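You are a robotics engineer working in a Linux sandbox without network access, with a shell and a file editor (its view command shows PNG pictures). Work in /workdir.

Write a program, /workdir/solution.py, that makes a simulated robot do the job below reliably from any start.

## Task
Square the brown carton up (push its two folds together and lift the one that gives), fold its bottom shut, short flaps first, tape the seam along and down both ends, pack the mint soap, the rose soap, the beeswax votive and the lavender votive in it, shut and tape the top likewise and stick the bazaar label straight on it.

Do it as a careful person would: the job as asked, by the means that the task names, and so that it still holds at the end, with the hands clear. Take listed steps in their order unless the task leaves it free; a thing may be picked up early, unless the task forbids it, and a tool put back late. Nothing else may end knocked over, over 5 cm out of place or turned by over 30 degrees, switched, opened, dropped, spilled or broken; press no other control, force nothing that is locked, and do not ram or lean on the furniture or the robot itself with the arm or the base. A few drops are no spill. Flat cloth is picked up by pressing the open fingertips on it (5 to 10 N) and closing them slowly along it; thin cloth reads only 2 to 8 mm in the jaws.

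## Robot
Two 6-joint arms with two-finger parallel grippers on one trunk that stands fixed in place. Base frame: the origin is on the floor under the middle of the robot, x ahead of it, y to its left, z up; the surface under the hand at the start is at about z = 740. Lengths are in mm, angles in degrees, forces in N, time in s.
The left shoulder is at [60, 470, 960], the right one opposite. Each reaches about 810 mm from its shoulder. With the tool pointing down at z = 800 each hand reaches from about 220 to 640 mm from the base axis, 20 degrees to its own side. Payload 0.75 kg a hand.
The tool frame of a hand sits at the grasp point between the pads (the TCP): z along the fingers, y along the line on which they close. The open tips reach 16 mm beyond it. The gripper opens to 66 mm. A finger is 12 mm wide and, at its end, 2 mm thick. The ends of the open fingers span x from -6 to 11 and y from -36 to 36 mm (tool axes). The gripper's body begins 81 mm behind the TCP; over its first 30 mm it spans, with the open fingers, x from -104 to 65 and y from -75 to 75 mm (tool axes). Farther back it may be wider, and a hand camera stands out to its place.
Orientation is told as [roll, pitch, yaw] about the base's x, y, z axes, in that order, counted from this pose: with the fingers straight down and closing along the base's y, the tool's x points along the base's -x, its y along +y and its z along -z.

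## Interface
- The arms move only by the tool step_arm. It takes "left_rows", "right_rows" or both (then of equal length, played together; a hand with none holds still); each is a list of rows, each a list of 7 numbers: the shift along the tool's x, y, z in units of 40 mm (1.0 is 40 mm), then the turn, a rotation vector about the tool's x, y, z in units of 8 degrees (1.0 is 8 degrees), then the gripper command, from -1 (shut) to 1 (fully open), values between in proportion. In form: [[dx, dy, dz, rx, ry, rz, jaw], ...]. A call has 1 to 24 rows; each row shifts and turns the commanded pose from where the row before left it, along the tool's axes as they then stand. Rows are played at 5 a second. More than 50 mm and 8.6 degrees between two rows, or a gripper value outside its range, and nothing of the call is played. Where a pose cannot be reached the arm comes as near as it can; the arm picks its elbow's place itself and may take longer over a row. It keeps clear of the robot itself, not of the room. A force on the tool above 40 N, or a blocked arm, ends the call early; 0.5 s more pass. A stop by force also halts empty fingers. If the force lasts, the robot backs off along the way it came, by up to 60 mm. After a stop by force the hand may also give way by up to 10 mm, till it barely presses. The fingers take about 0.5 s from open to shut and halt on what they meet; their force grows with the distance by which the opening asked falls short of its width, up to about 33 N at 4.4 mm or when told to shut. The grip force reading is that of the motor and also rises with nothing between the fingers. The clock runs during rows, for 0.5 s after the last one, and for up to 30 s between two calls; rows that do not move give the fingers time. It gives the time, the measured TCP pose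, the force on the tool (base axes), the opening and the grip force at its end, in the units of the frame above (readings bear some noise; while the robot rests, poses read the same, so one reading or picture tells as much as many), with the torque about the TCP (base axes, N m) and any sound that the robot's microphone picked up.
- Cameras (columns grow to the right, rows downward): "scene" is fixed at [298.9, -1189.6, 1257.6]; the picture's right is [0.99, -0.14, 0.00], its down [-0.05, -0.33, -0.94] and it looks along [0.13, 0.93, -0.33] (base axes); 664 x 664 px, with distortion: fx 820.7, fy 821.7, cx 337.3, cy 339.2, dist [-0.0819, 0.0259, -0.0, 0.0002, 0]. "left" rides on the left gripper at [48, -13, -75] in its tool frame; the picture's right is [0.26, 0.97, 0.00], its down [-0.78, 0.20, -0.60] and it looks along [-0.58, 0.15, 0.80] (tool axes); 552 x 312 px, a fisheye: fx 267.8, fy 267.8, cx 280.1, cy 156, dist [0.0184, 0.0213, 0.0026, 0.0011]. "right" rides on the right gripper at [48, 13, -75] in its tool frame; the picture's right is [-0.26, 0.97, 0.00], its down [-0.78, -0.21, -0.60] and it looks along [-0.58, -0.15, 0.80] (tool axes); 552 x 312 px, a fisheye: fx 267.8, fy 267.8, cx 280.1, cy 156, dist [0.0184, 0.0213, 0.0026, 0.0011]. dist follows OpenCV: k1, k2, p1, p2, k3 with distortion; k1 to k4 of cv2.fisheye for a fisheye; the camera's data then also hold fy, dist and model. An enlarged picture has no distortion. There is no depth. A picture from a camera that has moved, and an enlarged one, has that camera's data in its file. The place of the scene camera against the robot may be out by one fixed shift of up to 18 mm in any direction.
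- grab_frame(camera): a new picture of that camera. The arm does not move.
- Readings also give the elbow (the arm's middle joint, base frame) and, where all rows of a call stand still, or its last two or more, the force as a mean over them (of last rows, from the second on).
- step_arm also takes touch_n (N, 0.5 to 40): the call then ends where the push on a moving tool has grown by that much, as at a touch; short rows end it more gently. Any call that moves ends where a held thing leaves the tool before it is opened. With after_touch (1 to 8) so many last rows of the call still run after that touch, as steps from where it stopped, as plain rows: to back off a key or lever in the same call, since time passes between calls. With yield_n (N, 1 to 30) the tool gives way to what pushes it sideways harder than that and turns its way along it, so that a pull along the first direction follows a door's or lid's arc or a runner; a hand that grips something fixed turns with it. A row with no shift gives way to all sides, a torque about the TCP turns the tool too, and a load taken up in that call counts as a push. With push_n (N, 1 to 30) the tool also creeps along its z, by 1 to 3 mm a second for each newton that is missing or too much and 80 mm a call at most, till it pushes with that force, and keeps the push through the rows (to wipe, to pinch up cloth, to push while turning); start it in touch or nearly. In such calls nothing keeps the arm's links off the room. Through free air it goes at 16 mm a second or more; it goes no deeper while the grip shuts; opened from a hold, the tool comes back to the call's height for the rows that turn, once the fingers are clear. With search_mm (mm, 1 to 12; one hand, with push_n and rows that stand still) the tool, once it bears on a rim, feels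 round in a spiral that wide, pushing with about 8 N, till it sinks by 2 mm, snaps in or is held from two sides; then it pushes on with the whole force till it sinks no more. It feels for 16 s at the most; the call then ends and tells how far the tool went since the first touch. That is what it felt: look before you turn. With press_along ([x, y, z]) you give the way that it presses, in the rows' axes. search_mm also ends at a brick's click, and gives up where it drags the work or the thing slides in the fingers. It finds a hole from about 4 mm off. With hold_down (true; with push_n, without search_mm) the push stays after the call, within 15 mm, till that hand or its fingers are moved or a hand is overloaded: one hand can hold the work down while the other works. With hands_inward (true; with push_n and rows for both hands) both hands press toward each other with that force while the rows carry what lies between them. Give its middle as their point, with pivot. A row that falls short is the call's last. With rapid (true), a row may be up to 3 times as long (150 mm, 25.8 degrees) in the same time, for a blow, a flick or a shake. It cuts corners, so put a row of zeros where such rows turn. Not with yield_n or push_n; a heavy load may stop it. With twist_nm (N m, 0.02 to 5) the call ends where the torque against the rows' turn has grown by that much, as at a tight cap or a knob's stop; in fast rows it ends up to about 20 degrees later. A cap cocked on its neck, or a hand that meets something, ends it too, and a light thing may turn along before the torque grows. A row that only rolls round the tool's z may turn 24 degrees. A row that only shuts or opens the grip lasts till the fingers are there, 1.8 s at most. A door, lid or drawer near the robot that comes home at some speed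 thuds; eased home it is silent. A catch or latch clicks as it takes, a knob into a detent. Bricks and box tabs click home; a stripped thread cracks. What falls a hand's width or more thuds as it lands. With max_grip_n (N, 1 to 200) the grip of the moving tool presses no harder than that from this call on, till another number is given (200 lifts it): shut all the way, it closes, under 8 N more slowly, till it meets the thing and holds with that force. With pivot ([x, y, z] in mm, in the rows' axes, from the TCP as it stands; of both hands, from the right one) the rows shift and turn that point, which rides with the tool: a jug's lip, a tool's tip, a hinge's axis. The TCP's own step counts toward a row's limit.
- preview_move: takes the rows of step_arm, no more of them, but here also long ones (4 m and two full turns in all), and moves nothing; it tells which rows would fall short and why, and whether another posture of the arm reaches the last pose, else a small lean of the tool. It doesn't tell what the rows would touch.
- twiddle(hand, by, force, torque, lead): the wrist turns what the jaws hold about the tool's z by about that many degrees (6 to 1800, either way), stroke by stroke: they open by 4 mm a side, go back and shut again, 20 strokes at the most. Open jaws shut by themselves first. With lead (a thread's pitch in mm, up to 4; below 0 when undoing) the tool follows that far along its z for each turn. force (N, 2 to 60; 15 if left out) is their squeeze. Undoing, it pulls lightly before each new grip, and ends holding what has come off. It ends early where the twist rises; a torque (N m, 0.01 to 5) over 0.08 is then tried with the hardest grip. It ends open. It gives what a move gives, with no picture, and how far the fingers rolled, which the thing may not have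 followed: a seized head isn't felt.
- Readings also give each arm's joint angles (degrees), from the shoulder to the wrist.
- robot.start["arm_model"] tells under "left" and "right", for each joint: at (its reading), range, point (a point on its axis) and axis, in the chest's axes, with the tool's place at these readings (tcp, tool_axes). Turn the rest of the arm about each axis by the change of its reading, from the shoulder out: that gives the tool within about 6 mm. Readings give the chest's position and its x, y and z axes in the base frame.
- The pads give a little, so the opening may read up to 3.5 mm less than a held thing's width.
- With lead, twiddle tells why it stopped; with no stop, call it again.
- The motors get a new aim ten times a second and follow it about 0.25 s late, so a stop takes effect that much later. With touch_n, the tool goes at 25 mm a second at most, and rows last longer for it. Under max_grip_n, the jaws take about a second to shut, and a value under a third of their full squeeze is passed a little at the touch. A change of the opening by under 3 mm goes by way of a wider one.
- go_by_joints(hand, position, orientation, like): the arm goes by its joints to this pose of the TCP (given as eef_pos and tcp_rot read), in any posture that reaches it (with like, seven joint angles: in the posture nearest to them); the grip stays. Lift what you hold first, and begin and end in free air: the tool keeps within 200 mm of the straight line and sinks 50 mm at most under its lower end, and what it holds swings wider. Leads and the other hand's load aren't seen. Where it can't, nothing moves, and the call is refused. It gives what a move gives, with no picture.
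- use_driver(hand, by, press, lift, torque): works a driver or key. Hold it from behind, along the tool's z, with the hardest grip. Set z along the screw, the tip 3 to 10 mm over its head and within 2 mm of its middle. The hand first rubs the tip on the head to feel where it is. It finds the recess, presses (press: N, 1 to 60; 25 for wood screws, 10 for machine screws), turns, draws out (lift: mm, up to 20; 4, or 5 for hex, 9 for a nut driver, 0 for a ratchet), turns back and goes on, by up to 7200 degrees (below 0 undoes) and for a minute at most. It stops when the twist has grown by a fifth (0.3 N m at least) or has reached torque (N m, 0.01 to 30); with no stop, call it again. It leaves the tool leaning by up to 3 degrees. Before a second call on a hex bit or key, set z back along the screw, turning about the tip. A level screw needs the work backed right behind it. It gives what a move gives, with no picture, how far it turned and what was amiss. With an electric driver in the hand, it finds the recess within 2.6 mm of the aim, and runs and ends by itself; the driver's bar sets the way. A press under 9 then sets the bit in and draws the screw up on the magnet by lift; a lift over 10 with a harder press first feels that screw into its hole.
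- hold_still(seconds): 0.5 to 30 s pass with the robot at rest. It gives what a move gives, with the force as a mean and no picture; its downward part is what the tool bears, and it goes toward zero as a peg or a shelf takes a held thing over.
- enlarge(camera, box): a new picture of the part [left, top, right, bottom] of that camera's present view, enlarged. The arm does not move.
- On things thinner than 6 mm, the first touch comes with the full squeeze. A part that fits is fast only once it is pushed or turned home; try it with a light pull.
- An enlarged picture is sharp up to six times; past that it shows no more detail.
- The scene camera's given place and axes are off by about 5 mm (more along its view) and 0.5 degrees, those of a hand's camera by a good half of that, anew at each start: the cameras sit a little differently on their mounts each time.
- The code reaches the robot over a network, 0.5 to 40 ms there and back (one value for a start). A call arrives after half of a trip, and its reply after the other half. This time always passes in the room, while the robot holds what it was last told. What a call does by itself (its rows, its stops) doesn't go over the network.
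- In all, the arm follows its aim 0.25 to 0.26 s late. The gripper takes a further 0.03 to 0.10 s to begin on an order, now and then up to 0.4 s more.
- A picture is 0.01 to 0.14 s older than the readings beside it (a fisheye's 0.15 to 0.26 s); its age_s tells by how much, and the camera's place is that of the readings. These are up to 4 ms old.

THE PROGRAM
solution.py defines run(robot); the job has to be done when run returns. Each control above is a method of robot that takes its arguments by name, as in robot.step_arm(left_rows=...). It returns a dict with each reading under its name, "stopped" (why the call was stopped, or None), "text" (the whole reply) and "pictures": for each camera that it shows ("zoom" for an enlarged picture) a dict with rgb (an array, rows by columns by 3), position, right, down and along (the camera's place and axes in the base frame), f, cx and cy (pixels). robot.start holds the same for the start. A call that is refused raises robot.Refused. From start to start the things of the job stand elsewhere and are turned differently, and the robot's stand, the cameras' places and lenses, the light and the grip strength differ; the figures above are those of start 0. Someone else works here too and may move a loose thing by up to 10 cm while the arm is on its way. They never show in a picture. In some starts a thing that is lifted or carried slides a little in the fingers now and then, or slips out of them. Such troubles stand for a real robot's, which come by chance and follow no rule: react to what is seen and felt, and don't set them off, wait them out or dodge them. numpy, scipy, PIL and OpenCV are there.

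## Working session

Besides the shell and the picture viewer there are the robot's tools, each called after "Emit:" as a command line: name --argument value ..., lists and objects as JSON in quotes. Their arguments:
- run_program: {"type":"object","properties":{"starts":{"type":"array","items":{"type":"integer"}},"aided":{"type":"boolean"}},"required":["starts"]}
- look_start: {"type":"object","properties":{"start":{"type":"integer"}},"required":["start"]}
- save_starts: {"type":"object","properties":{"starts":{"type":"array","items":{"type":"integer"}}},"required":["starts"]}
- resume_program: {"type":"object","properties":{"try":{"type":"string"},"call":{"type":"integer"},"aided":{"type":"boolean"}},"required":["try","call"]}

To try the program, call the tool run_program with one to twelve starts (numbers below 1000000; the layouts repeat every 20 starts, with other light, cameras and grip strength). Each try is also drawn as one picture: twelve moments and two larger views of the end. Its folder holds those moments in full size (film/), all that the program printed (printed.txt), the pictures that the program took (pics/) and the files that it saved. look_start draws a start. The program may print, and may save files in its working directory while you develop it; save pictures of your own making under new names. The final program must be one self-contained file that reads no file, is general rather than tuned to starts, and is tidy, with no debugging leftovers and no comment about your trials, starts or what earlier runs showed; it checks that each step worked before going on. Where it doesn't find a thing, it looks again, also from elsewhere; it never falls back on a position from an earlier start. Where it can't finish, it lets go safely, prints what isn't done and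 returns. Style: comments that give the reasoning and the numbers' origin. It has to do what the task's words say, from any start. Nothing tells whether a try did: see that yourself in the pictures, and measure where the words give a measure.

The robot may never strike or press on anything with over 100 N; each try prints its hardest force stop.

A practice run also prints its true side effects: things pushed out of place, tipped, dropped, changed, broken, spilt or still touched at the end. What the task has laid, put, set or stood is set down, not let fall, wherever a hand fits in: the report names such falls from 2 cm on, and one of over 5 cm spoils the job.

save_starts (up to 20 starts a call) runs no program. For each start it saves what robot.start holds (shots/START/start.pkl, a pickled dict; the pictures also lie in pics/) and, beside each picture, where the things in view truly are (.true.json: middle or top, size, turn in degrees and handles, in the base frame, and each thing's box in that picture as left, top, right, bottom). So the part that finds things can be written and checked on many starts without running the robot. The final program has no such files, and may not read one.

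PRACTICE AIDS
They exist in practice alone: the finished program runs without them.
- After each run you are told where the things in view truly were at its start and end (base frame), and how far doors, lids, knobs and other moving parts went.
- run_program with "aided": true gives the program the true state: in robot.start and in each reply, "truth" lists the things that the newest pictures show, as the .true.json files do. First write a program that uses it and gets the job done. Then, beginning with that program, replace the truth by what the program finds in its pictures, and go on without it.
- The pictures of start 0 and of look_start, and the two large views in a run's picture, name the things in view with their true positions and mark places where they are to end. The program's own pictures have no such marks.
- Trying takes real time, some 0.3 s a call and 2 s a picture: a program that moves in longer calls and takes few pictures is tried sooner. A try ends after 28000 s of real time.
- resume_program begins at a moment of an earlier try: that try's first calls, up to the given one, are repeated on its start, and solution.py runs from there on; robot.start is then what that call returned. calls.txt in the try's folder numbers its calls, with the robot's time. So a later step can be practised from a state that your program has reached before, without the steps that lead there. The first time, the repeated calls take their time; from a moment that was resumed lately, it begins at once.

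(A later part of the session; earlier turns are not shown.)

```bash
cd /workdir; cat fin/5things.py fin/6find.py
```

```text
# ---------------------------------------------------------------- the things, as measured in pictures

LONG, WIDE, FLAP, BOARD = 220.0, 150.0, 75.0, 3.4      # the carton's inside, its flaps' length, its board
HINGES = 47.3, 50.7      # from the middle of a wall to the creases of a short and of a long flap


class Carton:
    """The carton as a tube with x along its long walls and z toward the end that is being worked.

    Sides 0 and 2 face +x and -x and have the short flaps. skew is the angle between the walls;
    folds are the angles of that end's flaps, inward from straight, and then those of the far end's.
    """

    def __init__(self, p, R, skew=90.0, folds=(0,) * 8):
        self.p, self.R, self.skew, self.folds = p, R, skew, vec(*folds)

    @classmethod
    def lying(cls, x, y, yaw, skew):
        """On a long wall, whose left crease is at x, y, with the bottom flaps toward the robot."""
        u = heading(yaw)
        middle = vec(x, y, TABLE_Z + BOARD) + u * LONG / 2 + (u * cosd(skew) + Z * sind(skew)) * WIDE / 2
        return cls(middle, np.column_stack([u, Z, np.cross(u, Z)]), skew)

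    @property
    def yaw(self):
        return azimuth(self.R[:, 0])

    def out(self, k):
        return self.R @ heading(90 * k + (0 if k % 2 else self.skew - 90))

    def wall(self, k):
        to_wall = heading(self.skew) * WIDE if k % 2 else X * LONG
        return self.p + self.R @ to_wall / 2 * (1 if k < 2 else -1) + self.out(k) * BOARD / 2

    def hinge(self, k):
        return self.wall(k) + self.R[:, 2] * HINGES[k % 2]

    @property
    def top(self):
        """The middle of the seam, once the flaps are shut."""
        return self.p + Z * (HINGES[1] + BOARD / 2)

    def sides(self):
        """Each side's wall, its flap at the worked end and its far flap."""
        sides = []
        for k in range(4):
            R = np.column_stack([self.out(k), np.cross(self.R[:, 2], self.out(k)), self.R[:, 2]])
            width = LONG if k % 2 else WIDE
            sides.append([Box(self.wall(k), R, vec(BOARD / 2, width / 2 + 1, HINGES[k % 2]))])
            for end, fold in ((1, self.folds[k]), (-1, self.folds[k + 4])):
                axes = R @ turn(Y, -end * fold)
                middle = self.wall(k) + (R[:, 2] * HINGES[k % 2] + axes[:, 2] * FLAP / 2) * end
                sides[-1].append(Box(middle, axes, vec(BOARD, width - 3, FLAP) / 2))
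        return sides

    def boxes(self):
        return [box for side in self.sides() for box in side]


# A loose thing: its coloured parts, the boxes that it fills, and the turn after which it looks the same.
Kind = namedtuple("Kind", "parts solid period")


def soap(colour):
    """70 long, 46 wide and 26 high, with a paper band round its middle."""
    ends = [block((0, y, 753), 0, (44, 20, 25)) for y in (-24.5, 24.5)]
    return Kind([(colour, ends, [block((0, 0, 753), 0, (47, 28, 27))])], [block((0, 0, 753), 0, (46, 70, 26))], 180)


def votive(colour):
    """48 across and 36 high, with a paper band below its top 10."""
    top, band = block((0, 0, 771), 0, (48, 48, 10), True), block((0, 0, 753), 0, (48, 48, 25), True)
    return Kind([(colour, [top], [band])], [block((0, 0, 758), 0, (48, 48, 36), True)], 0)


def tape_gun():
    """On its side; x runs along the handle to the roller."""
    handle, roll = block((-90.7, -17.3, 769), 0, (125.5, 22, 34)), block((36, 9, 768), 0, (107, 107, 50), True)
    nose = block((105, -35, 769), 0, (97, 55, 58))
    return Kind([("red", [handle], [roll, block((-15, -17, 760), 0, (30, 40, 50))]), ("tape", [roll], [handle, nose])],
                [handle, block((36, 9, 769), 0, (110, 110, 58), True), nose], 360)


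def feeder():
    """x runs along the label, which stands out over the feeder's near edge."""
    label, case = block((0, 0, 815), 0, (114, 76, 0.6)), block((26, 0, 777), 0, (118, 120, 74))
    return Kind([("white", [label], []), ("black", [case], [label])], [label, case], 360)


FLAT = Carton.lying(-185, 0, 0, 2.0).boxes()      # the folded board keeps its walls 2 degrees apart
GOODS = {"beeswax votive": votive("yellow"), "lavender votive": votive("violet"),
         "mint soap": soap("green"), "rose soap": soap("pink")}
KINDS = {"flat carton": Kind([("card", FLAT, [])], FLAT, 180), "tape gun": tape_gun(), "label": feeder(), **GOODS}


def at_place(boxes, place):
    """Boxes given about the origin, moved to a place (x, y, yaw) on the table."""
    return moved(boxes, level(place, 0), turn(Z, place[2]))


def seen_parts(views, places, names, walls=()):
    """The named things' coloured parts in each view, with whatever may hide them, as fit takes them."""
    solids = {name: at_place(KINDS[name].solid, place) for name, place in places.items() if name != "flat carton"}
    parts = [(colour, at_place(boxes, places[name]), at_place(screens, places[name]) + list(walls)
              + [box for other in solids if other != name for box in solids[other]])
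             for name in names for colour, boxes, screens in KINDS[name].parts]
    return [(view, *part) for view in views for part in parts]


def seek(views, name, near=None):
    """(score, place) of a thing by the maps of the table; yaws are told as they lie ahead of the robot."""
    kind = KINDS[name]
    first = -180 if name == "flat carton" else -90      # the carton's x points to the robot's right
    score, *place = search(views, kind.parts, range(first, first + max(kind.period, 1), 10), near)
    return score, vec(*place)


# How far an arm's joints, shoulder, camera and camera tilt may well be off.
ERROR_SPREAD = [1.5, 0.7, 0.7, 3, 2, 3] + [4] * 3 + [2.5] * 3 + [0.4] * 3


def calibrate(views, places, errors, reaches):
    """Both arms' errors and the things' places, such that all views agree."""
    def unpack(x):
        return (dict(zip(places, x[30:].reshape(-1, 3))),
                dict(zip(SIDE, map(Errors.of, x[:30].reshape(2, -1)))))

    def model(x):
        places, errors = unpack(x)
        return seen_parts([view.corrected(errors[view.hand]) for view in views], places, places)

    found = fit(model, np.r_[np.zeros(30), *places.values()], ERROR_SPREAD * 2 + [25, 25, 12] * len(places), reaches,
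                np.r_[*errors["left"], *errors["right"], *places.values()])
    return *unpack(found.x), found.share


def table_edges(views):
    """The x of the table's near edge and the y of its left one: where its grey sets in most steeply."""
    match, seen = chart(views, "table", TABLE_Z)
    xs, ys = CELLS[:, 0, 0], CELLS[0, :, 1]
    rise = cv2.blur(np.diff(match, axis=0) * seen[1:] * seen[:-1], (1, 3))[:, np.abs(ys + 220) < 350].mean(1)
    fall = cv2.blur(-np.diff(match, axis=1) * seen[:, 1:] * seen[:, :-1], (3, 1))[np.abs(xs - 500) < 150].mean(0)
    return xs[np.argmax(rise * (xs[1:] < 400))] + CELL / 2, ys[np.argmax(fall * (ys[1:] > 50))] + CELL / 2


# ---------------------------------------------------------------- finding things

# Looks at the table as (x, y, azimuth, lean, roll). Each arm's set turns every joint widely, to show its error.
SURVEY = {"left": [(470, 60, -100, 75, 180), (440, -100, -60, 30, 90), (470, 60, -80, 45, -90),
                   (450, -300, -80, 45, -90), (470, 60, 0, 60, 180), (470, 60, 60, 30, 90)],
          "right": [(450, -300, 60, 75, 180), (450, -300, 120, 15, 0), (470, 60, 140, 45, 90),
                    (440, -100, 80, 45, 90), (450, -300, 0, 45, 180), (450, -300, -100, 30, -90)]}
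PARK = {"left": Row(vec(310, 290, 1050), aim(-55, 8)), "right": Row(vec(310, -450, 1050), aim(40, 8))}
# Where to look for a thing that is not where it was.
SWEEP = [("left", 420, 100), ("right", 450, -200), ("right", 520, -500), ("left", 580, 100), ("right", 600, -150)]


def camera_axis(hand):
    return vec(-0.58, 0.15 * SIDE[hand], 0.8)


def looking(hand, target, R, distance):
    """The pose in which a hand's camera has the target in the middle of its picture."""
    return Row(target - R @ (vec(48, -13 * SIDE[hand], -75) + camera_axis(hand) * distance), R, OPEN)


def sound(found):
    """Whether a fit may be trusted: a right one has 55 to 100 % of its outline on edges, a wrong one under 35."""
    return found.share > 0.45 and found.count >= 12


class Finder(Body):
    """Knows where the loose things and the carton are, and keeps the room up to date with them."""

    def __init__(self, robot):
        super().__init__(robot)
        self.places, self.carton, self.edges = {}, None, None
        self.room["far side"] = [block((855, 0, 900), 0, (330, 1400, 400))]      # where the leaflet stands

    def park(self, *hands):
        for hand in hands:
            if norm(self.arms[hand].p - PARK[hand].p) > 1:
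                self.go(hand, PARK[hand])

    def note(self, name, place):
        self.places[name] = place
        self.room[name] = at_place(KINDS[name].solid, place)

    def forget(self, name):
        del self.places[name], self.room[name]

    def note_carton(self, carton):
        self.carton = carton
        for k, (wall, flap, far_flap) in enumerate(carton.sides()):
            self.room[f"carton wall {k}"], self.room[f"carton flap {k}"] = [wall, far_flap], [flap]

    def survey(self):
        """Looks over the table from many postures, which finds the things and the arms' errors together."""
        self.room["unknown"] = [block((600, 0, 780), 0, (800, 1400, 80))]
        views = [self.look(hand) for hand in SIDE]
        self.park(*SIDE)
        for hand, looks in SURVEY.items():
            views.append(self.look(hand))
            for x, y, *way in looks:
                self.go(hand, looking(hand, vec(x, y, TABLE_Z), aim(*way), 350))
                views.append(self.look(hand))
            self.park(hand)
        errors = {hand: arm.errors for hand, arm in self.arms.items()}
        # The big and the brightly coloured things show even in the blurred maps of the raw readings.
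        for names, reaches in ((["flat carton", *GOODS], (36, 24, 16, 10)), (KINDS, (10, 6, 4, 3))):
            places, errors, share = calibrate(views, {name: seek(views, name)[1] for name in names}, errors, reaches)
            views = [view.corrected(errors[view.hand]) for view in views]
        if share < 0.6:
            raise Trouble("the pictures of the table do not agree with each other")
        for hand, arm in self.arms.items():
            arm.correct(errors[hand])
            arm.restart(*arm.sent)
        self.edges = table_edges(views)
        for name, place in places.items():
            self.note(name, place)
        for name in places:
            self.find(name, views)
        del self.room["unknown"]

    def look_at(self, hand, target, distance=330.0, toward=None, slant=0.0):
        """A new view of a point, about slant from straight down and, if given, toward an azimuth."""
        options = []
        for az, lean, roll in product(range(-180, 180, 20), (0, 20, 40, 60), (0, 90, -90, 180)):
            R = aim(az, lean, roll)
            sight = R @ camera_axis(hand)
            wanted = aim(azimuth(sight) if toward is None else toward, slant)[:, 2]
            options.append(([looking(hand, target, R, distance)], -norm(sight - wanted) * 40))
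        plan = self.choose(hand, options, OPEN, enough=30, other=self.other(hand))
        if plan is None:
            raise Trouble(f"the {hand} hand cannot look at {np.round(target)}")
        self.go(hand, plan.way[0], plan.qs[0])
        return self.look(hand)

    def refit(self, name, views):
        """Seeks a thing in these views: where it was, then near there, then anywhere."""
        walls = self.carton.boxes() if self.carton else []
        was = self.places[name]
        for near in (False, was, None):
            guess = was if near is False else seek(views, name, near)[1]
            found = fit(lambda x: seen_parts(views, {**self.places, name: x}, [name], walls), guess, (20, 20, 15),
                        (16, 10, 6, 4, 3))
            if sound(found) and max(found.doubt[:2]) < 3:
                self.note(name, found.x)
                return True
        return False

    def find(self, name, views=()):
        """Finds a thing anew, in those views if it shows there, else by looking about. Tells how far it has moved."""
        was = self.places[name]
        if not (views and self.refit(name, views)):
            for hand, x, y in [("left" if was[1] > 0 else "right", *was[:2])] + SWEEP:
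                self.park(*set(SIDE) - {hand})
                if self.refit(name, [self.look_at(hand, vec(x, y, TABLE_Z))]):
                    break
            else:
                raise Trouble(f"the {name} is not to be seen")
        change = self.places[name] - was
        return norm(change[:2]) + abs(wrap(change[2], KINDS[name].period or 1))
```

```bash
cd /workdir; cat fin/7goods.py fin/8open.py; cat dev.py mk.sh last.sh
```

```text
# ---------------------------------------------------------------- moving the goods

PACKING_LEANS = 25, 30      # steeper, the hand does not reach the carton's floor; flatter, it meets the rim
Grip = namedtuple("Grip", "lean side turn")      # turn: of the hand's azimuth against the thing's yaw


def is_soap(name):
    return "soap" in name


def holding(name, place, grip, rise=0.0):
    """The tool's pose as it grips a good at a place: across a soap's width, or round a votive's upper half."""
    R = turn(Z, place[2] + grip.turn) @ turn(X, grip.side) @ aim(0, grip.lean)
    return Row(level(place, TABLE_Z + (24 if is_soap(name) else 30) + rise), R)


def footprint(boxes):
    """Points round the edges of boxes, seen from above."""
    ring = np.array([a + (b - a) * t for a, b in zip(SQUARE, np.roll(SQUARE, -1, 0)) for t in np.arange(0, 1, 0.1)])
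    return np.vstack([box.p + (np.clip(ring / norm(ring)[:, None] if box.round else ring, -1, 1) * box.half[:2]) @ box.R.T[:2]
                      for box in boxes])


def apart(points, boxes):
    """The least level distance from each of the points to the upright boxes."""
    return np.min([box_gaps(box._replace(half=box.half + Z * 1000), points) for box in boxes], 0)


class Mover(Finder):
    """Picks the goods up and sets them down."""

    def grip_plan(self, hand, name, leans, sides=(0,), jaw=OPEN):
        """(plan, grip) for taking a good with that hand, or (None, None) if the hand finds no room."""
        options = {}
        for grip in product(leans, sides, (90, -90) if is_soap(name) else range(-180, 180, 15)):
            row = holding(name, self.places[name], Grip(*grip))
            way = [Row(row.p - row.R[:, 2] * 35 + Z * 40, row.R, jaw), row, Row(row.p + Z * 60, row.R)]
            options[Grip(*grip)] = way, -abs(grip[0] - 28) / 4 - abs(grip[1]) / 3
        plan = self.choose(hand, options.values(), jaw, (name,), 12, self.other(hand))
        if plan is None or plan.gap < 1 or plan.worth < -25:
            return None, None
        return plan, next(grip for grip, (way, _) in options.items() if way is plan.way)

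    def any_grip_plan(self, name):
        """The best way that either hand has to take a good, leaning and narrowing the jaws where it must."""
        for leans, sides, jaw in (((15, 28, 40), (0,), OPEN), (range(0, 60, 8), (0, -9, 9, -18, 18), 58)):
            found = [pair for hand in SIDE if (pair := self.grip_plan(hand, name, leans, sides, jaw))[0]]
            if found:
                return max(found, key=lambda pair: pair[0].worth)
        raise Trouble(f"neither hand gets at the {name}")

    def take(self, name, plan, grip):
        """Grips a good and lifts it. Tells whether it is held; if not, its place is known anew."""
        hand, arm = plan.hand, self.arms[plan.hand]
        self.park(*set(SIDE) - {hand})
        above = self.begin(plan, f"grip the {name}")[0]
        if self.find(name, [self.look(hand)]) > 15 or norm(arm.p - above.p) > 1:
            return False
        row = holding(name, self.places[name], grip)
        row = Row(row.p, row.R if is_soap(name) else above.R)
        if not self.move(hand, Row(row.p - row.R[:, 2] * 20 + Z * 15, row.R), row, speed=80, may_stop=True):
            self.move(hand, Row(jaw=SHUT), STAY, STAY, max_grip_n=20)
            # The goods are 46 and 48 across, less what the pads give.
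            if 40 < arm.opening < 51 and not self.move(hand, Row(row.p + Z * 60), speed=100, may_stop=True):
                self.forget(name)
                arm.load = np.array([[*(row.R.T @ (-Z * 11)), 42 if is_soap(name) else 31]])
                return True
        self.move(hand, Row(jaw=OPEN), STAY, Row(above.p))
        self.find(name)
        return False

    def put(self, name, plan):
        """Sets the held good down at the end of the plan's way and draws the hand back along it."""
        arm = self.arms[plan.hand]
        *over, down = self.begin(plan, f"set the {name} down")
        self.move(plan.hand, *over[1:], Row(down.p + Z * 8), speed=80)
        self.feel(plan.hand, -Z, 24, lag=2)
        self.move(plan.hand, Row(jaw=arm.opening + 11), STAY, STAY)
        arm.load = np.zeros((0, 4))
        self.move(plan.hand, *over[::-1], speed=90)

    def free_spots(self, name, kept_free):
        """Places on the table with room round them, those that suit the right hand first."""
        spots = (CELLS + Z * TABLE_Z)[::4, ::4].reshape(-1, 3)
        things = [box for other, boxes in self.room.items() for box in boxes if other != "table" and other != name]
        room = np.minimum(apart(spots, things) - 55, apart(spots, kept_free) - 35)
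        reach = norm((spots - shoulder("right"))[:, :2])
        merit = np.minimum(room, 25) - np.maximum(reach - 600, 0) / 2 - np.abs(spots[:, 1]) / 20
        good = (room > 0) & (spots[:, 0] > self.edges[0] + 50) & (spots[:, 1] < self.edges[1] - 50)
        return sorted(zip(merit[good], spots[good]), key=lambda pair: -pair[0])[:40]

    def relocate(self, name, kept_free):
        """Sets a good down outside those boxes, if it can where the right hand gets it well for packing."""
        for _ in range(4):
            plan, grip = self.any_grip_plan(name)
            spots = self.free_spots(name, kept_free)
            if not spots:
                raise Trouble(f"there is no free spot for the {name}")
            if not self.take(name, plan, grip):
                continue
            options = []
            for (merit, spot), az in product(spots, range(-180, 180, 20)):
                place = vec(*spot[:2], az - grip.turn)
                askew = abs(wrap(az - azimuth(spot - shoulder("right")), 180)) * is_soap(name)
                options.append(([holding(name, place, grip, 60), holding(name, place, grip)], merit - askew / 4, place))
            plan = self.choose(plan.hand, [option[:2] for option in options], 58, enough=10, other=self.other(plan.hand))
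            self.put(name, plan)
            self.note(name, next(place for way, _, place in options if way is plan.way))
            self.find(name, [self.look(plan.hand)])
            return
        raise Trouble(f"the {name} could not be taken")

    def make_room(self, kept_free):
        """Moves the goods that stand in those boxes out of them."""
        for name in GOODS:
            if name in self.places and apart(footprint(self.room[name]), kept_free).min() < 0:
                self.relocate(name, kept_free)


# ---------------------------------------------------------------- squaring the carton and standing it up

SEAM = 133.0      # the seam's azimuth at which the right wrist gets the gun over both ends of the carton
OVERBEND = 134.0      # a crease springs back by about 40 %, and the walls go no farther than 135


def flat_outline(place, margin=0.0):
    return block(level(place, TABLE_Z), place[2], vec(LONG + WIDE, 2 * (HINGES[1] + FLAP), 0) + 2 * margin)


def folds_apart(a, b):
    """How far the flat carton's two folds are from each other at two places."""
    return sum(norm(level(a - b, 0) + (heading(a[2]) - heading(b[2])) * s * (LONG + WIDE) / 2) for s in (1, -1))


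def dragged(place, spot, stroke):
    """The flat carton's places as a spot of it is drawn along; friction resists turning as if at 130 mm out."""
    places = [place]
    for _ in range(6):
        lever = np.cross(Z, turn(Z, places[-1][2]) @ spot)
        spin = lever @ stroke / 6 / (130 ** 2 + spot @ spot)
        places.append(places[-1] + stroke / 6 - lever * spin + Z * math.degrees(spin))
    return places


def fold_arc(left_fold, u, skew):
    """Where the right fold is when the walls stand at that angle."""
    return left_fold + u * (LONG + WIDE * cosd(skew)) + Z * WIDE * sind(skew)


class Opener(Mover):
    """Turns the flat carton into a tube that stands with its bottom flaps up."""

    @property
    def spot(self):
        """Where both hands reach all round the carton, and far enough on the table to press on it."""
        return vec(max(400, self.edges[0] + 85), -195, 0)

    def squaring_plans(self, place, least):
        """(left plan, right plan, left fold) for squaring the carton at a place; None if worth less than least."""
        u, found = heading(place[2]), []
        for skip, offset in product(((), tuple(GOODS)), (0, -30, 30)):
            fold = level(place, TABLE_Z) - u * (LONG + WIDE) / 2 + np.cross(Z, u) * offset
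            tips = {"left": [fold - u * 8 + Z * z for z in (70, 0)],
                    "right": [fold_arc(fold, u, 0) + u * 22 + Z * z for z in (70, 7)]
                    + [fold_arc(fold, u, skew) for skew in (2, 45, 90, OVERBEND)]}
            plans = []
            # Each finger leans from outside: the left one clear of the rising wall, the right one in under the fold.
            for hand, az, leans in (("left", place[2], (45, 41, 49)), ("right", place[2] + 180, (32, 27, 37))):
                options = [([tip_row(tip, aim(az, lean, roll) @ turn(Y, side), OPEN) for tip in tips[hand]],
                            -abs(side) / 4 - abs(lean - leans[0]) / 2 - abs(offset) / 15 - 5 * len(skip) / 4)
                           for lean, roll, side in product(leans, (90, -90), (0, -12, 12))]
                plans.append(self.choose(hand, options, SHUT, ("flat", "carton", *skip), 12))
            if all(plans) and min(plan.worth for plan in plans) > least:
                found.append((*plans, fold))
        return max(found, key=lambda plans: plans[0].worth + plans[1].worth, default=None)

    def standing_plan(self, lying):
        """The right hand's way to pinch the upper bottom flap, let the tube hang from it and stand it on the spot."""
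        az, flap = lying.yaw + 90, lying.sides()[1][1].p
        hang = vec(flap[0] + 20, min(flap[1], -130), 1025)
        goal = self.spot + heading(SEAM - 90) * (WIDE + BOARD) / 2 + Z * (TABLE_Z + 2 * HINGES[1] + 1.5 * FLAP)
        options = []
        for lean, roll, side in product((85, 77), (90, -90), (0, -15, 15, -30, 30)):
            def pose(p, az, lean):
                return Row(p, aim(az, lean, roll) @ turn(Y, side))
            # The tube hangs 5 degrees off the flap's line, as its weight bends the crease.
            options.append(([pose(flap - heading(az) * 70 + Z * 60, az, lean), pose(flap - heading(az) * 70, az, lean),
                             pose(flap, az, lean), pose(flap + Z * 50, az, lean), pose(flap + (hang - flap) * 0.8, az, 55),
                             pose(hang, az, -5), pose(goal + Z * 46, SEAM - 90, -5), pose(goal + Z * 2, SEAM - 90, -5)],
                            -abs(side) / 5 - (85 - lean) / 4))
        return self.choose("right", options, 50, ("flat", "carton"), 15)

    def squaring_place(self):
        """The nearest place for the flat carton at which both hands can square it, and their plans for that."""
        here = self.places["flat carton"]
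        others = [vec(*place) for place in product(range(380, 481, 25), range(-320, -139, 20), range(-110, -59, 10))]
        fixed = footprint(self.room["tape gun"] + self.room["label"])
        for place in [here] + sorted(others, key=lambda other: folds_apart(other, here)):
            least = -4 if place is here else 4      # a drag falls short, so it aims at a clearly better place
            if place is not here and apart(fixed, [flat_outline(place)]).min() < 20:
                continue
            left_fold = level(place, 0) - heading(place[2]) * (LONG + WIDE) / 2
            standing = self.standing_plan(Carton.lying(*left_fold[:2], place[2], 70))
            if standing and standing.worth > least and (plans := self.squaring_plans(place, least)):
                return place, plans
        raise Trouble("there is no place where both hands can square the carton")

    def drag(self, goal, kept_free):
        """One stroke toward the goal with the open fingertips pressed on the flat carton."""
        place, options = self.places["flat carton"], []
        fixed = footprint(self.room["tape gun"] + self.room["label"])
        nearest = min(apart(fixed, [flat_outline(place)]).min(), 12)
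        for a, b in product(range(-150, 151, 50), (-40, 0, 40)):      # on the walls, which do not give
            spot = vec(a, b, 0)
            start, end = (level(x, TABLE_Z + 12) + turn(Z, x[2]) @ spot for x in (place, goal))
            for share in (1.15, 0.6):
                stroke = (end - start) * share
                places = dragged(place, spot, stroke)
                if min(apart(fixed, [flat_outline(x)]).min() for x in places) >= nearest - 2:
                    for lean in (5, 20, 35):
                        R = aim(azimuth(start - shoulder("right")), lean)
                        way = [tip_row(tip, R, OPEN) for tip in (start + Z * 50, start, start + stroke)]
                        options.append((way, -folds_apart(places[-1], goal) / 2 - lean / 5, places))
        plan = self.choose("right", [option[:2] for option in options], OPEN, ("flat", *GOODS))
        if plan is None:
            raise Trouble("the flat carton cannot be drawn nearer")
        self.make_room(kept_free + [flat_outline(x, 15) for x in next(o[2] for o in options if o[0] is plan.way)])
        self.park("left")
        _, start, end = self.begin(plan, "drag the carton")
        self.move("right", Row(start.p + Z * 8))
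        self.feel("right", -Z, 24, step=2, lag=2)
        z = self.right.at[2]
        self.move("right", Row(level(start.p, z), push=-Z * 7), STAY, Row(level(end.p, z)), STAY,
                  Row(push=NIL), Row(end.p + Z * 50), speed=60)
        self.note("flat carton", next(o[2] for o in options if o[0] is plan.way)[-1])
        self.find("flat carton", [self.look_at("right", level(self.places["flat carton"], TABLE_Z), 380)])

    def lay_ready(self):
        """Brings the flat carton to where it can be squared, with the goods out of the way; gives the plans."""
        for _ in range(10):
            place, plans = self.squaring_place()
            behind = -level(plans[0].way[0].R[:, 2], 0)
            kept_free = [block(self.spot, SEAM, (LONG + 90, WIDE + 90, 1)), flat_outline(place, 10),
                         block(plans[2] + unit(behind) * 80, azimuth(behind), (160, 75, 1))]
            if place is not self.places["flat carton"]:
                self.drag(place, kept_free)
                continue
            self.make_room(kept_free)
            self.begin(plans[0], "reach the left fold")
            self.begin(plans[1], "reach the right fold")
            if self.find("flat carton", [self.look(hand) for hand in SIDE]) < 8 and all(
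                    norm(self.arms[plan.hand].p - plan.way[0].p) < 1 for plan in plans[:2]):
                return plans
        raise Trouble("the flat carton could not be laid ready")

    def push_open(self, left, right, fold):
        """Pushes the right fold toward the left one, which a fingertip stops, and lifts it round its arc."""
        u, L, R = heading(self.places["flat carton"][2]), self.left, self.right
        self.together({"left": [Row(jaw=SHUT), Row(left.way[1].p + Z * 14)],
                       "right": [Row(jaw=SHUT), Row(right.way[1].p + Z * 7)]})
        for hand in SIDE:
            if not self.feel(hand, -Z, 30, step=2, lag=2):
                raise Trouble(f"the {hand} hand does not feel the table beside the carton")
        # 7 mm up, the fingertip meets the fold in the notch between its two boards.
        z = R.at[2] + 7
        self.move("right", Row(level(R.p, z + 5)), Row(level(R.p, z)), speed=40)
        if not self.feel("right", -u, 60, step=4):
            raise Trouble("the right hand does not feel the carton's fold")
        start = level(R.at, z) - fold_arc(NIL, u, 2)

        def arc(skew, below=0.0):
            return fold_arc(start, u, skew) - Z * below

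        # The fold needs 13 N to give at first and hardly any once it is half up.
        for skews, force in (((2, 12), 5), ((12,), 13), ((16, 20), 7), ((30, 40), 4), ((50, 60), 1), ((70, 80, 90), 0)):
            push = unit(arc(skews[-1]) - L.p) * force
            way = [Row(push=-push)] + [Row(arc(skew)) for skew in skews] + [STAY]
            self.together({"left": [Row(push=0.7 * push)] * len(way), "right": way})
        self.move("right", Row(arc(90, 2)))
        self.move("left", Row(L.p + Z * 8 - u * 5), Row(L.p - u * 60 + Z * 90), speed=80)
        there = np.linspace(90, OVERBEND, 6)
        self.move("right", *(Row(arc(skew, 2)) for skew in there), STAY, *(Row(arc(skew, 1.5)) for skew in there[::-1]),
                  Row(arc(90, -40)), speed=50)


import pickle, base64, time, zlib
np.set_printoptions(suppress=True, linewidth=200, precision=1)
LOG = open('log.txt', 'w'); REC = open('rec.pkl', 'wb'); VIEWS = open('views.pkl', 'wb')
def log(*a): print(*a, file=LOG, flush=True)
Base = globals().get('Job', Finder)
class Dev(Base):
    def __init__(s, robot):
        s.n = 0; s.truth = {}; s.fresh = set(); s.stage = ''; s.t = 0
        for t in robot.start.get('truth') or []: s.truth[t['name']] = t
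        super().__init__(robot)
    def call(s, name, **k):
        s.n += 1
        r = super().call(name, **k); s.t = r.get('t', s.t)
        pickle.dump((s.n, name, k, {a: x for a, x in r.items() if a not in ('pictures', 'arm_model', 'text')}), REC); REC.flush()
        if r.get('pictures'): s.fresh = set(t['name'] for t in r.get('truth') or [])
        for t in r.get('truth') or []: s.truth[t['name']] = t
        if r.get('stopped'): log(f'  [{s.n}] STOP', r['stopped'][:80])
        if name == 'grab_frame' and k['camera'] != 'scene':
            h = k['camera']
            pickle.dump(dict(n=s.n, stage=s.stage, hand=h, pic=r['pictures'][h], truth=copy.deepcopy(s.truth), fresh=s.fresh,
                             arms={a.hand: (a.reading, a.opening, np.concatenate(a.errors)) for a in s.arms.values()}), VIEWS); VIEWS.flush()
        return r
    def save(s, tag):
        """checkpoint for resume"""
        d = {k: v for k, v in s.__dict__.items() if k not in ('robot', 'arms', 'left', 'right', 'room')}
        plain = lambda v: ('Carton', v.__dict__) if isinstance(v, Carton) else ('Box', tuple(v)) if isinstance(v, Box) else ('Errors', tuple(v)) if isinstance(v, Errors) else ('Row', tuple(v)) if isinstance(v, Row) else ('', v)
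        state = ({k: plain(v) for k, v in d.items()}, {n: [plain(x) for x in bs] for n, bs in s.room.items()}, {h: {k: plain(v) for k, v in a.__dict__.items()} for h, a in s.arms.items()})
        open(f'ck_{s.n}_{tag}.txt', 'w').write(base64.b64encode(zlib.compress(pickle.dumps(state))).decode()); log(f'[{s.n}] t={s.t:.0f} == {tag}')
    def load(s, text):
        def full(kind, v):
            if kind == 'Carton': c = Carton.__new__(Carton); c.__dict__.update(v); return c
            return globals()[kind](*v) if kind else v
        d, room, arms = pickle.loads(zlib.decompress(base64.b64decode(text)))
        s.__dict__.update({k: full(*v) for k, v in d.items()}); s.room.clear(); s.room.update({n: [full(*x) for x in bs] for n, bs in room.items()})
        for h, a in s.arms.items(): a.__dict__.update({k: full(*v) for k, v in arms[h].items()}); a.read(s.robot.start)
    def snap(s, name, centre, half=230):
        if not hasattr(s, 'scene'): s.scene = {k: v for k, v in s.call('grab_frame', camera='scene')['pictures']['scene'].items() if k != 'rgb'}
        c = s.scene; d = centre - vec(*c['position']); d = vec(d @ c['right'], d @ c['down'], d @ c['along']); px = d[:2] / d[2] * c['f'] + vec(c['cx'], c['cy'])
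        r = min(c['f'] * half / norm(d), 331); px = np.clip(px, r, 663 - r)
        im = s.call('enlarge', camera='scene', box=[int(a) for a in (*(px - r), *(px + r))])['pictures']['zoom']['rgb']
        cv2.imwrite(f's{s.n:03d}_{name}.jpg', np.asarray(im)[..., ::-1])
#!/bin/bash
# mk.sh exp.py [checkpoint file]
(cat fin/*.py dev.py; echo "STATE = '$([ -n "$2" ] && cat $2)'"; cat $1) > solution.py; python3 -m py_compile solution.py && echo ok $2
#!/bin/bash
rm -f pics/a.png; N=$(ls runs | tail -1 | cut -c1-3); date +%H:%M
for D in $(ls -dv runs/${N}_*); do echo "## $D" $(tail -1 $D/calls.txt | cut -c1-30); tail -${T:-200} $D/log.txt | cut -c1-${W:-220}; tail -4 $D/printed.txt | cut -c1-200; done
ls runs/${N}_*/s[0-9]*.jpg >/dev/null 2>&1 && python3 mont.py pics/a.png ${1:-4} ${2:-480} runs/${N}_*/s[0-9]*.jpg
```

```bash
cd /workdir; cat flib.py dry.py /tmp/t3.py; cat sq.py
```

```text
import json,glob,pickle,sys,time,os
for f in sorted(glob.glob('/workdir/fin/*.py')): exec(compile(open(f).read(),f,'exec'))
np.set_printoptions(suppress=True,linewidth=200,precision=1)
def truth(s):
    T={}
    for f in glob.glob(f'/workdir/shots/{s}/pics/*.true.json'):
        d=json.load(open(f))
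        for t in (d if isinstance(d,list) else d['things']): T[t['name']]=t
    return T
def draw(view,groups,k=1.0,pitch=4):
    im=cv2.resize(view.rgb[...,::-1],None,fx=k,fy=k,interpolation=cv2.INTER_CUBIC).copy()
    for boxes in groups:
        i,l,n=outline(view,boxes,(),pitch)
        if len(i):
            for p in view.pixels(placed(boxes,i,l)): cv2.circle(im,tuple(int(a) for a in ((p+.5)*k-.5)*8),6,(255,0,0),-1,cv2.LINE_AA,3)
    return im
def grid(ims,cols):
    ims=list(ims); ims+=[0*ims[0]]*(-len(ims)%cols); cv2.imwrite('/workdir/pics/a.png',np.vstack([np.hstack(ims[i:i+cols]) for i in range(0,len(ims),cols)]))
def records(run,name='rec.pkl'):
    f=open(sorted(glob.glob(f'/workdir/runs/{run}*'))[-1]+'/'+name,'rb')
    while True:
        try: yield pickle.load(f)
        except EOFError: return
def load_views(run,errors=None):
    out=[]
    for d in records(run,'views.pkl'):
        h=d['hand']; rd,op,er=d['arms'][h]
        E={k:Errors.of(a[2]) if errors is None else errors[k] for k,a in d['arms'].items()}
        v=View(d['pic'],h,*rd).corrected(E[h])
        for k,(r,o,_) in d['arms'].items():
            pts,rad=arm_balls(k,r[2]+E[k].joints,hand_balls(k,o)); v.hide(pts[0],rad)
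        v.info=d; out.append(v)
    return out
def true_places(T):
    P={}
    if 'brown carton back wall' in T:
        az=T['brown carton inside']['yaw']; P['flat carton']=vec(*(np.array(T['brown carton back wall']['centre'])-heading(az)*75)[:2],az)
    for n,m,d in [(g,g,0) for g in GOODS]+[('tape gun','red tape gun',0),('label','bazaar label',90)]:
        if m in T: P[n]=vec(*T[m]['centre'][:2],T[m]['yaw']+d)
    return P
def cal(s):
    pl,E=pickle.load(open(f'/tmp/cal{s}.pkl','rb')); return pl,{h:Errors.of(E[h]) for h in E}
"""dry.py START: runs solution.py on a kinematic mock (no contacts) to catch errors."""
import sys,os,pickle,runpy,numpy as np
exec(open('/workdir/flib.py').read())
s=int(sys.argv[1]); st=pickle.load(open(f'/workdir/shots/{s}/start.pkl','rb')); st['truth']=list(truth(s).values())
os.makedirs('/tmp/dry',exist_ok=True); os.chdir('/tmp/dry')
G=runpy.run_path('/workdir/solution.py'); G=G['run'].__globals__
class Mock:
    class Refused(Exception): pass
    def __init__(m):
        m.start=st; m.t=0; m.n=0
        m.q={h:np.delete(np.array(st[h+'_joint angles']),2) for h in SIDE}
        m.c={h:tool_pose(h,m.q[h]+SAG) for h in SIDE}; m.j={h:st[h+'_opening'] for h in SIDE}
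    def reply(m,**k):
        r=dict(st); r['pictures']={}; r['text']=''; r['stopped']=None; r['t']=m.t; m.n+=1
        for h in SIDE:
            p,R=tool_pose(h,m.q[h])
            r[h+'_eef_pos']=p; r[h+'_tcp_rot']=Rotation.from_matrix(R@DOWN).as_euler('xyz',degrees=True); r[h+'_joint angles']=np.insert(m.q[h],2,0); r[h+'_opening']=m.j[h]
        r.update(k); return r
    def step_arm(m,**k):
        for h in SIDE:
            for row in k.get(h+'_rows',[]):
                p,R=m.c[h]; m.c[h]=p+R@np.array(row[:3])*40,R@from_rotvec(np.array(row[3:6])*8); m.j[h]=(row[6]+1)*33
                q=nearest_posture(h,*m.c[h],m.q[h])
                if q is not None: m.q[h]=m.q[h]+np.sign(q-SAG-m.q[h])*np.maximum(np.abs(q-SAG-m.q[h])-DEAD_BAND,0)
        m.t+=.5+.2*len(k.get('left_rows') or k.get('right_rows')); return m.reply()
    def grab_frame(m,camera): return m.reply(pictures={camera:st['pictures'][camera]})
    def enlarge(m,camera,box): return m.reply(pictures={'zoom':st['pictures'][camera]})
    def hold_still(m,seconds): return m.reply()
m=Mock(); t0=time.time(); G['run'](m); print('dry ok',m.n,'calls',round(m.t),'s',round(time.time()-t0)); print(open('log.txt').read())
exec(open('/workdir/flib.py').read())
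st=pickle.load(open('/workdir/shots/0/start.pkl','rb'))
class M: start=st
G={15:((538,-579,5),(238,138)),19:((560,-601,11),(288,183)),13:((504,-451,10),(290,340))}
def setup(s,cls):
    b=cls(M); P=true_places(truth(s))
    if s<10: V=load_views(f'066_start{s}',cal(s)[1]); P.update(true_places(V[-1].info['truth'])); b.edges=table_edges(V)
    else: P['tape gun']=vec(*G[s][0]); b.edges=G[s][1]
    for n in P: b.note(n,P[n])
    for h in SIDE: a=b.arms[h]; a.q=a.posture(PARK[h].p,PARK[h].R,a.q)
    return b
if __name__=='__main__':
  for s in map(int,sys.argv[1:]):
    b=setup(s,Opener); t0=time.time(); here=b.places['flat carton']
    place,plans=b.squaring_place(); behind=-level(plans[0].way[0].R[:,2],0)
    kf=[block(b.spot,SEAM,(LONG+90,WIDE+90,1)),flat_outline(place,10),block(plans[2]+unit(behind)*80,azimuth(behind),(160,75,1))]
    conf=[n for n in GOODS if apart(footprint(b.room[n]),kf).min()<0]
    print(s,here,'->',place if place is not here else 'same',[(round(p.gap),round(p.worth)) for p in plans[:2]],conf,round(time.time()-t0,1))
    for n in GOODS:
        t0=time.time()
        try: p,g=b.any_grip_plan(n); r=b.grip_plan('right',n,PACKING_LEANS)[0]; print('     ',n[:4],p.hand[0],tuple(g),round(p.gap),round(p.worth),'direct' if r else '',b.free_spots(n,kf)[:1] if n in conf else '',round(time.time()-t0,1))
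        except Trouble as e: print('     ',e)
def square(b,top=134):
    L,Rr=b.left,b.right
    az=b.truth['brown carton inside']['yaw']; u=heading(az); w=vec(-u[1],u[0],0)
    F=np.array(b.truth['brown carton back wall']['centre'])-u*260; F[2]=740
    C=lambda a,bb,z: F+u*a+w*bb+Z*z
    RL=aim(az,45,-90); RR=aim(az+180,32,90)
    b.move_both([(None,None,0)],[(None,None,0)])
    b.swing('left',tcp(C(0,-5,70),RL),RL); b.swing('right',tcp(C(392,-5,70),RR),RR)
    b.move_both([(tcp(C(0,-5,24),RL),)],[(tcp(C(392,-5,14),RR),)])
    b.feel({'right':-Z},30,step=2,lag=2)
    zr=Rr.at[2]
    at=lambda p,z: vec(p[0],p[1],z)
    b.move('right',(at(Rr.p,zr+12),),(at(Rr.p,zr+7),),speed=40)
    b.move('left',(tcp(C(-8,-5,14),RL),))
    b.feel({'left':-Z},30,step=2,lag=2)
    if not b.feel({'right':-u},60,step=4,lag=3): raise Trouble('no fold')
    Rr.p=at(Rr.at,Rr.p[2]); P0=Rr.p.copy(); L0=L.at+L.R[:,2]*16
    arc=lambda t: P0+u*150*(cosd(t)-1)+Z*150*(sind(t)-.035)
    def push(f,*ts):
        d=unit(arc(ts[-1])-L.p); L.push=d*f*.7; Rr.push=-d*f
        b.move_both([(L.p,),(L.p,)],[(arc(t),) for t in ts]+[(arc(ts[-1]),)],speed=60); b.show((f,ts[-1])); b.look('right'); b.carton()
    push(5,2); push(5,12); push(13,12); push(7,16,20); push(4,30,40);  push(1,50,60); push(0,70,80,90)
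    b.move('right',(arc(90)-Z*2,))
    b.move('left',(L.p+Z*8-u*5,),(L.p-u*60+Z*90,),speed=80); b.look('right'); b.carton()
    b.move('right',*[(arc(t)-Z*2,) for t in np.linspace(90,top,6)],(None,),speed=50); b.look(); b.carton(); b.show()
    b.move('right',*[(arc(t)-Z*1.5,) for t in np.linspace(top,90,6)],(arc(90)+Z*40,),speed=50); b.look(); b.carton()
def tube(b):
    T=b.truth; l=np.array(T['brown carton left wall']['centre']); r=np.array(T['brown carton right wall']['centre'])
    return (l+r)/2, azimuth(r-l)
def carry(b,poses,f=5,speed=90):
    """poses: (left tip middle, left R, right tip, right R) waypoints"""
    rows={'left':[],'right':[]}
    for a,c in zip(poses,poses[1:]):
        n=max(1,math.ceil(max(np.linalg.norm(c[0]-a[0])*5/speed,np.linalg.norm(c[2]-a[2])*5/speed,np.linalg.norm(rotvec(a[1].T@c[1]))/5,np.linalg.norm(rotvec(a[3].T@c[3]))/5)))
        for k in range(1,n+1):
            t=k/n; l=a[0]+(c[0]-a[0])*t; r=a[2]+(c[2]-a[2])*t; Rl=blend(a[1],c[1],t); Rr=blend(a[3],c[3],t); d=unit(r-l)
            rows['left'].append(Row(tcp(l,Rl),Rl,b.left.jaw,d*f)); rows['right'].append(Row(tcp(r,Rr),Rr,b.right.jaw,-d*f))
    return b.play(rows)
def tip(a): return a.p+a.R[:,2]*16
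def part(b,n): return np.array(b.truth['brown carton '+n]['centre'],float)
def stand(b,goal,gaz):
    L,Rr=b.left,b.right; b.look()
    az=b.truth['brown carton']['yaw']; u=heading(az); w=heading(az+90)
    P=part(b,'back bottom flap')
    H=vec(P[0]+20,min(P[1],-130),1025); G=vec(*goal,1000)+heading(gaz+90)*75
    def way(roll): return [(P-w*70+Z*100,aim(az+90,85,roll)),(P-w*70,aim(az+90,85,roll)),(P,aim(az+90,85,roll)),(P+Z*50,aim(az+90,85,roll)),(P+(H-P)*.8,aim(az+90,55,roll)),(H,aim(az+90,-5,roll)),(G,aim(gaz+90,-5,roll)),(G-Z*44,aim(gaz+90,-5,roll))]
    opts=[(*best_posture('right',way(r)),r) for r in (90,-90)]; log(opts)
    _,q,roll=min(opts,key=lambda a:a[0]); W=way(roll)
    b.world(); b.room['carton']=block((part(b,'back wall')+b.truth['brown carton']['centre'])/2,az,(250,251,157))
    b.move('left',(L.p+Z*100+Y*60,))
    b.go('right',*W[0],jaw=60,like=q); b.move('right',W[1],W[2],speed=100); b.look()
    b.move('right',(None,None,0),(None,),(None,)); b.show('pinch',['right']); b.look(); b.carton()
    b.move('right',W[3],speed=80); b.look(); b.carton()
    b.move('right',W[4],W[5],speed=100); b.look(); b.carton()
    b.move('right',W[6],speed=100); b.look(); b.carton()
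    b.move('right',W[7],speed=40); b.look(); b.carton(); b.show('down',['right'])
    b.move('right',(None,None,40),(None,),(G+Z*40,)); b.snap('stands',G-Z*100,260); b.carton()
    for n in ('left wall','right wall','front wall','back wall'):
        if 'brown carton '+n in b.truth: log(n,part(b,n))

def carton_truth(b,rim):
    b.look(); b.world()
    T=b.truth; f=np.array(T['brown carton']['centre']); bk=part(b,'back wall')
    c=Carton((f+bk)/2,wrap(T['brown carton']['yaw']-150,180)+150,rim); b.room.update(c.boxes()); log('carton',c.p,c.yaw); return c
def fold_pair(b,c,sides,top,r=50):
    plan={}
    for hand,k in sides.items():
        tips=[c.on_flap(k,c.folds[k],r)+c.out(k)*22+Z*40,c.on_flap(k,c.folds[k],r)+c.out(k)*22]+[c.on_flap(k,a,r) for a in np.linspace(c.folds[k],top,7)]
        ways=[([(tcp(t,R),R) for t in tips],-abs(d)/10) for d in (-80,-60,-40,-20,0,20,40,60,80) for lean in (15,30,45) for roll in (0,90,-90,180) for R in [aim(azimuth(-c.out(k))+d,lean,roll)]]
        # the pushed flap must be met by the tip only
        plan[hand]=pick(b,hand,ways,skip=(f'carton flap {k}',))
        R=plan[hand][2][0][1]; log(hand,plan[hand][:2],plan[hand][3],'az',azimuth(R[:,2]),'lean',math.degrees(math.acos(-R[2,2])))
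    for hand,(_,_,poses,q) in plan.items(): b.go(hand,*poses[0],jaw=0,like=q)
    P={h:plan[h][2] for h in plan}; M=c.p+Z*c.rim
    for i,j in ((1,2),(2,5),(5,7),(7,9)):
        b.move_both(P['left'][i:j],P['right'][i:j],speed=60); b.snap('f',M,200); b.carton(); b.show()
    b.move_both([(b.left.p+Z*60,)],[(b.right.p+Z*60,)],speed=60); b.snap('up',M,200); b.carton()
```

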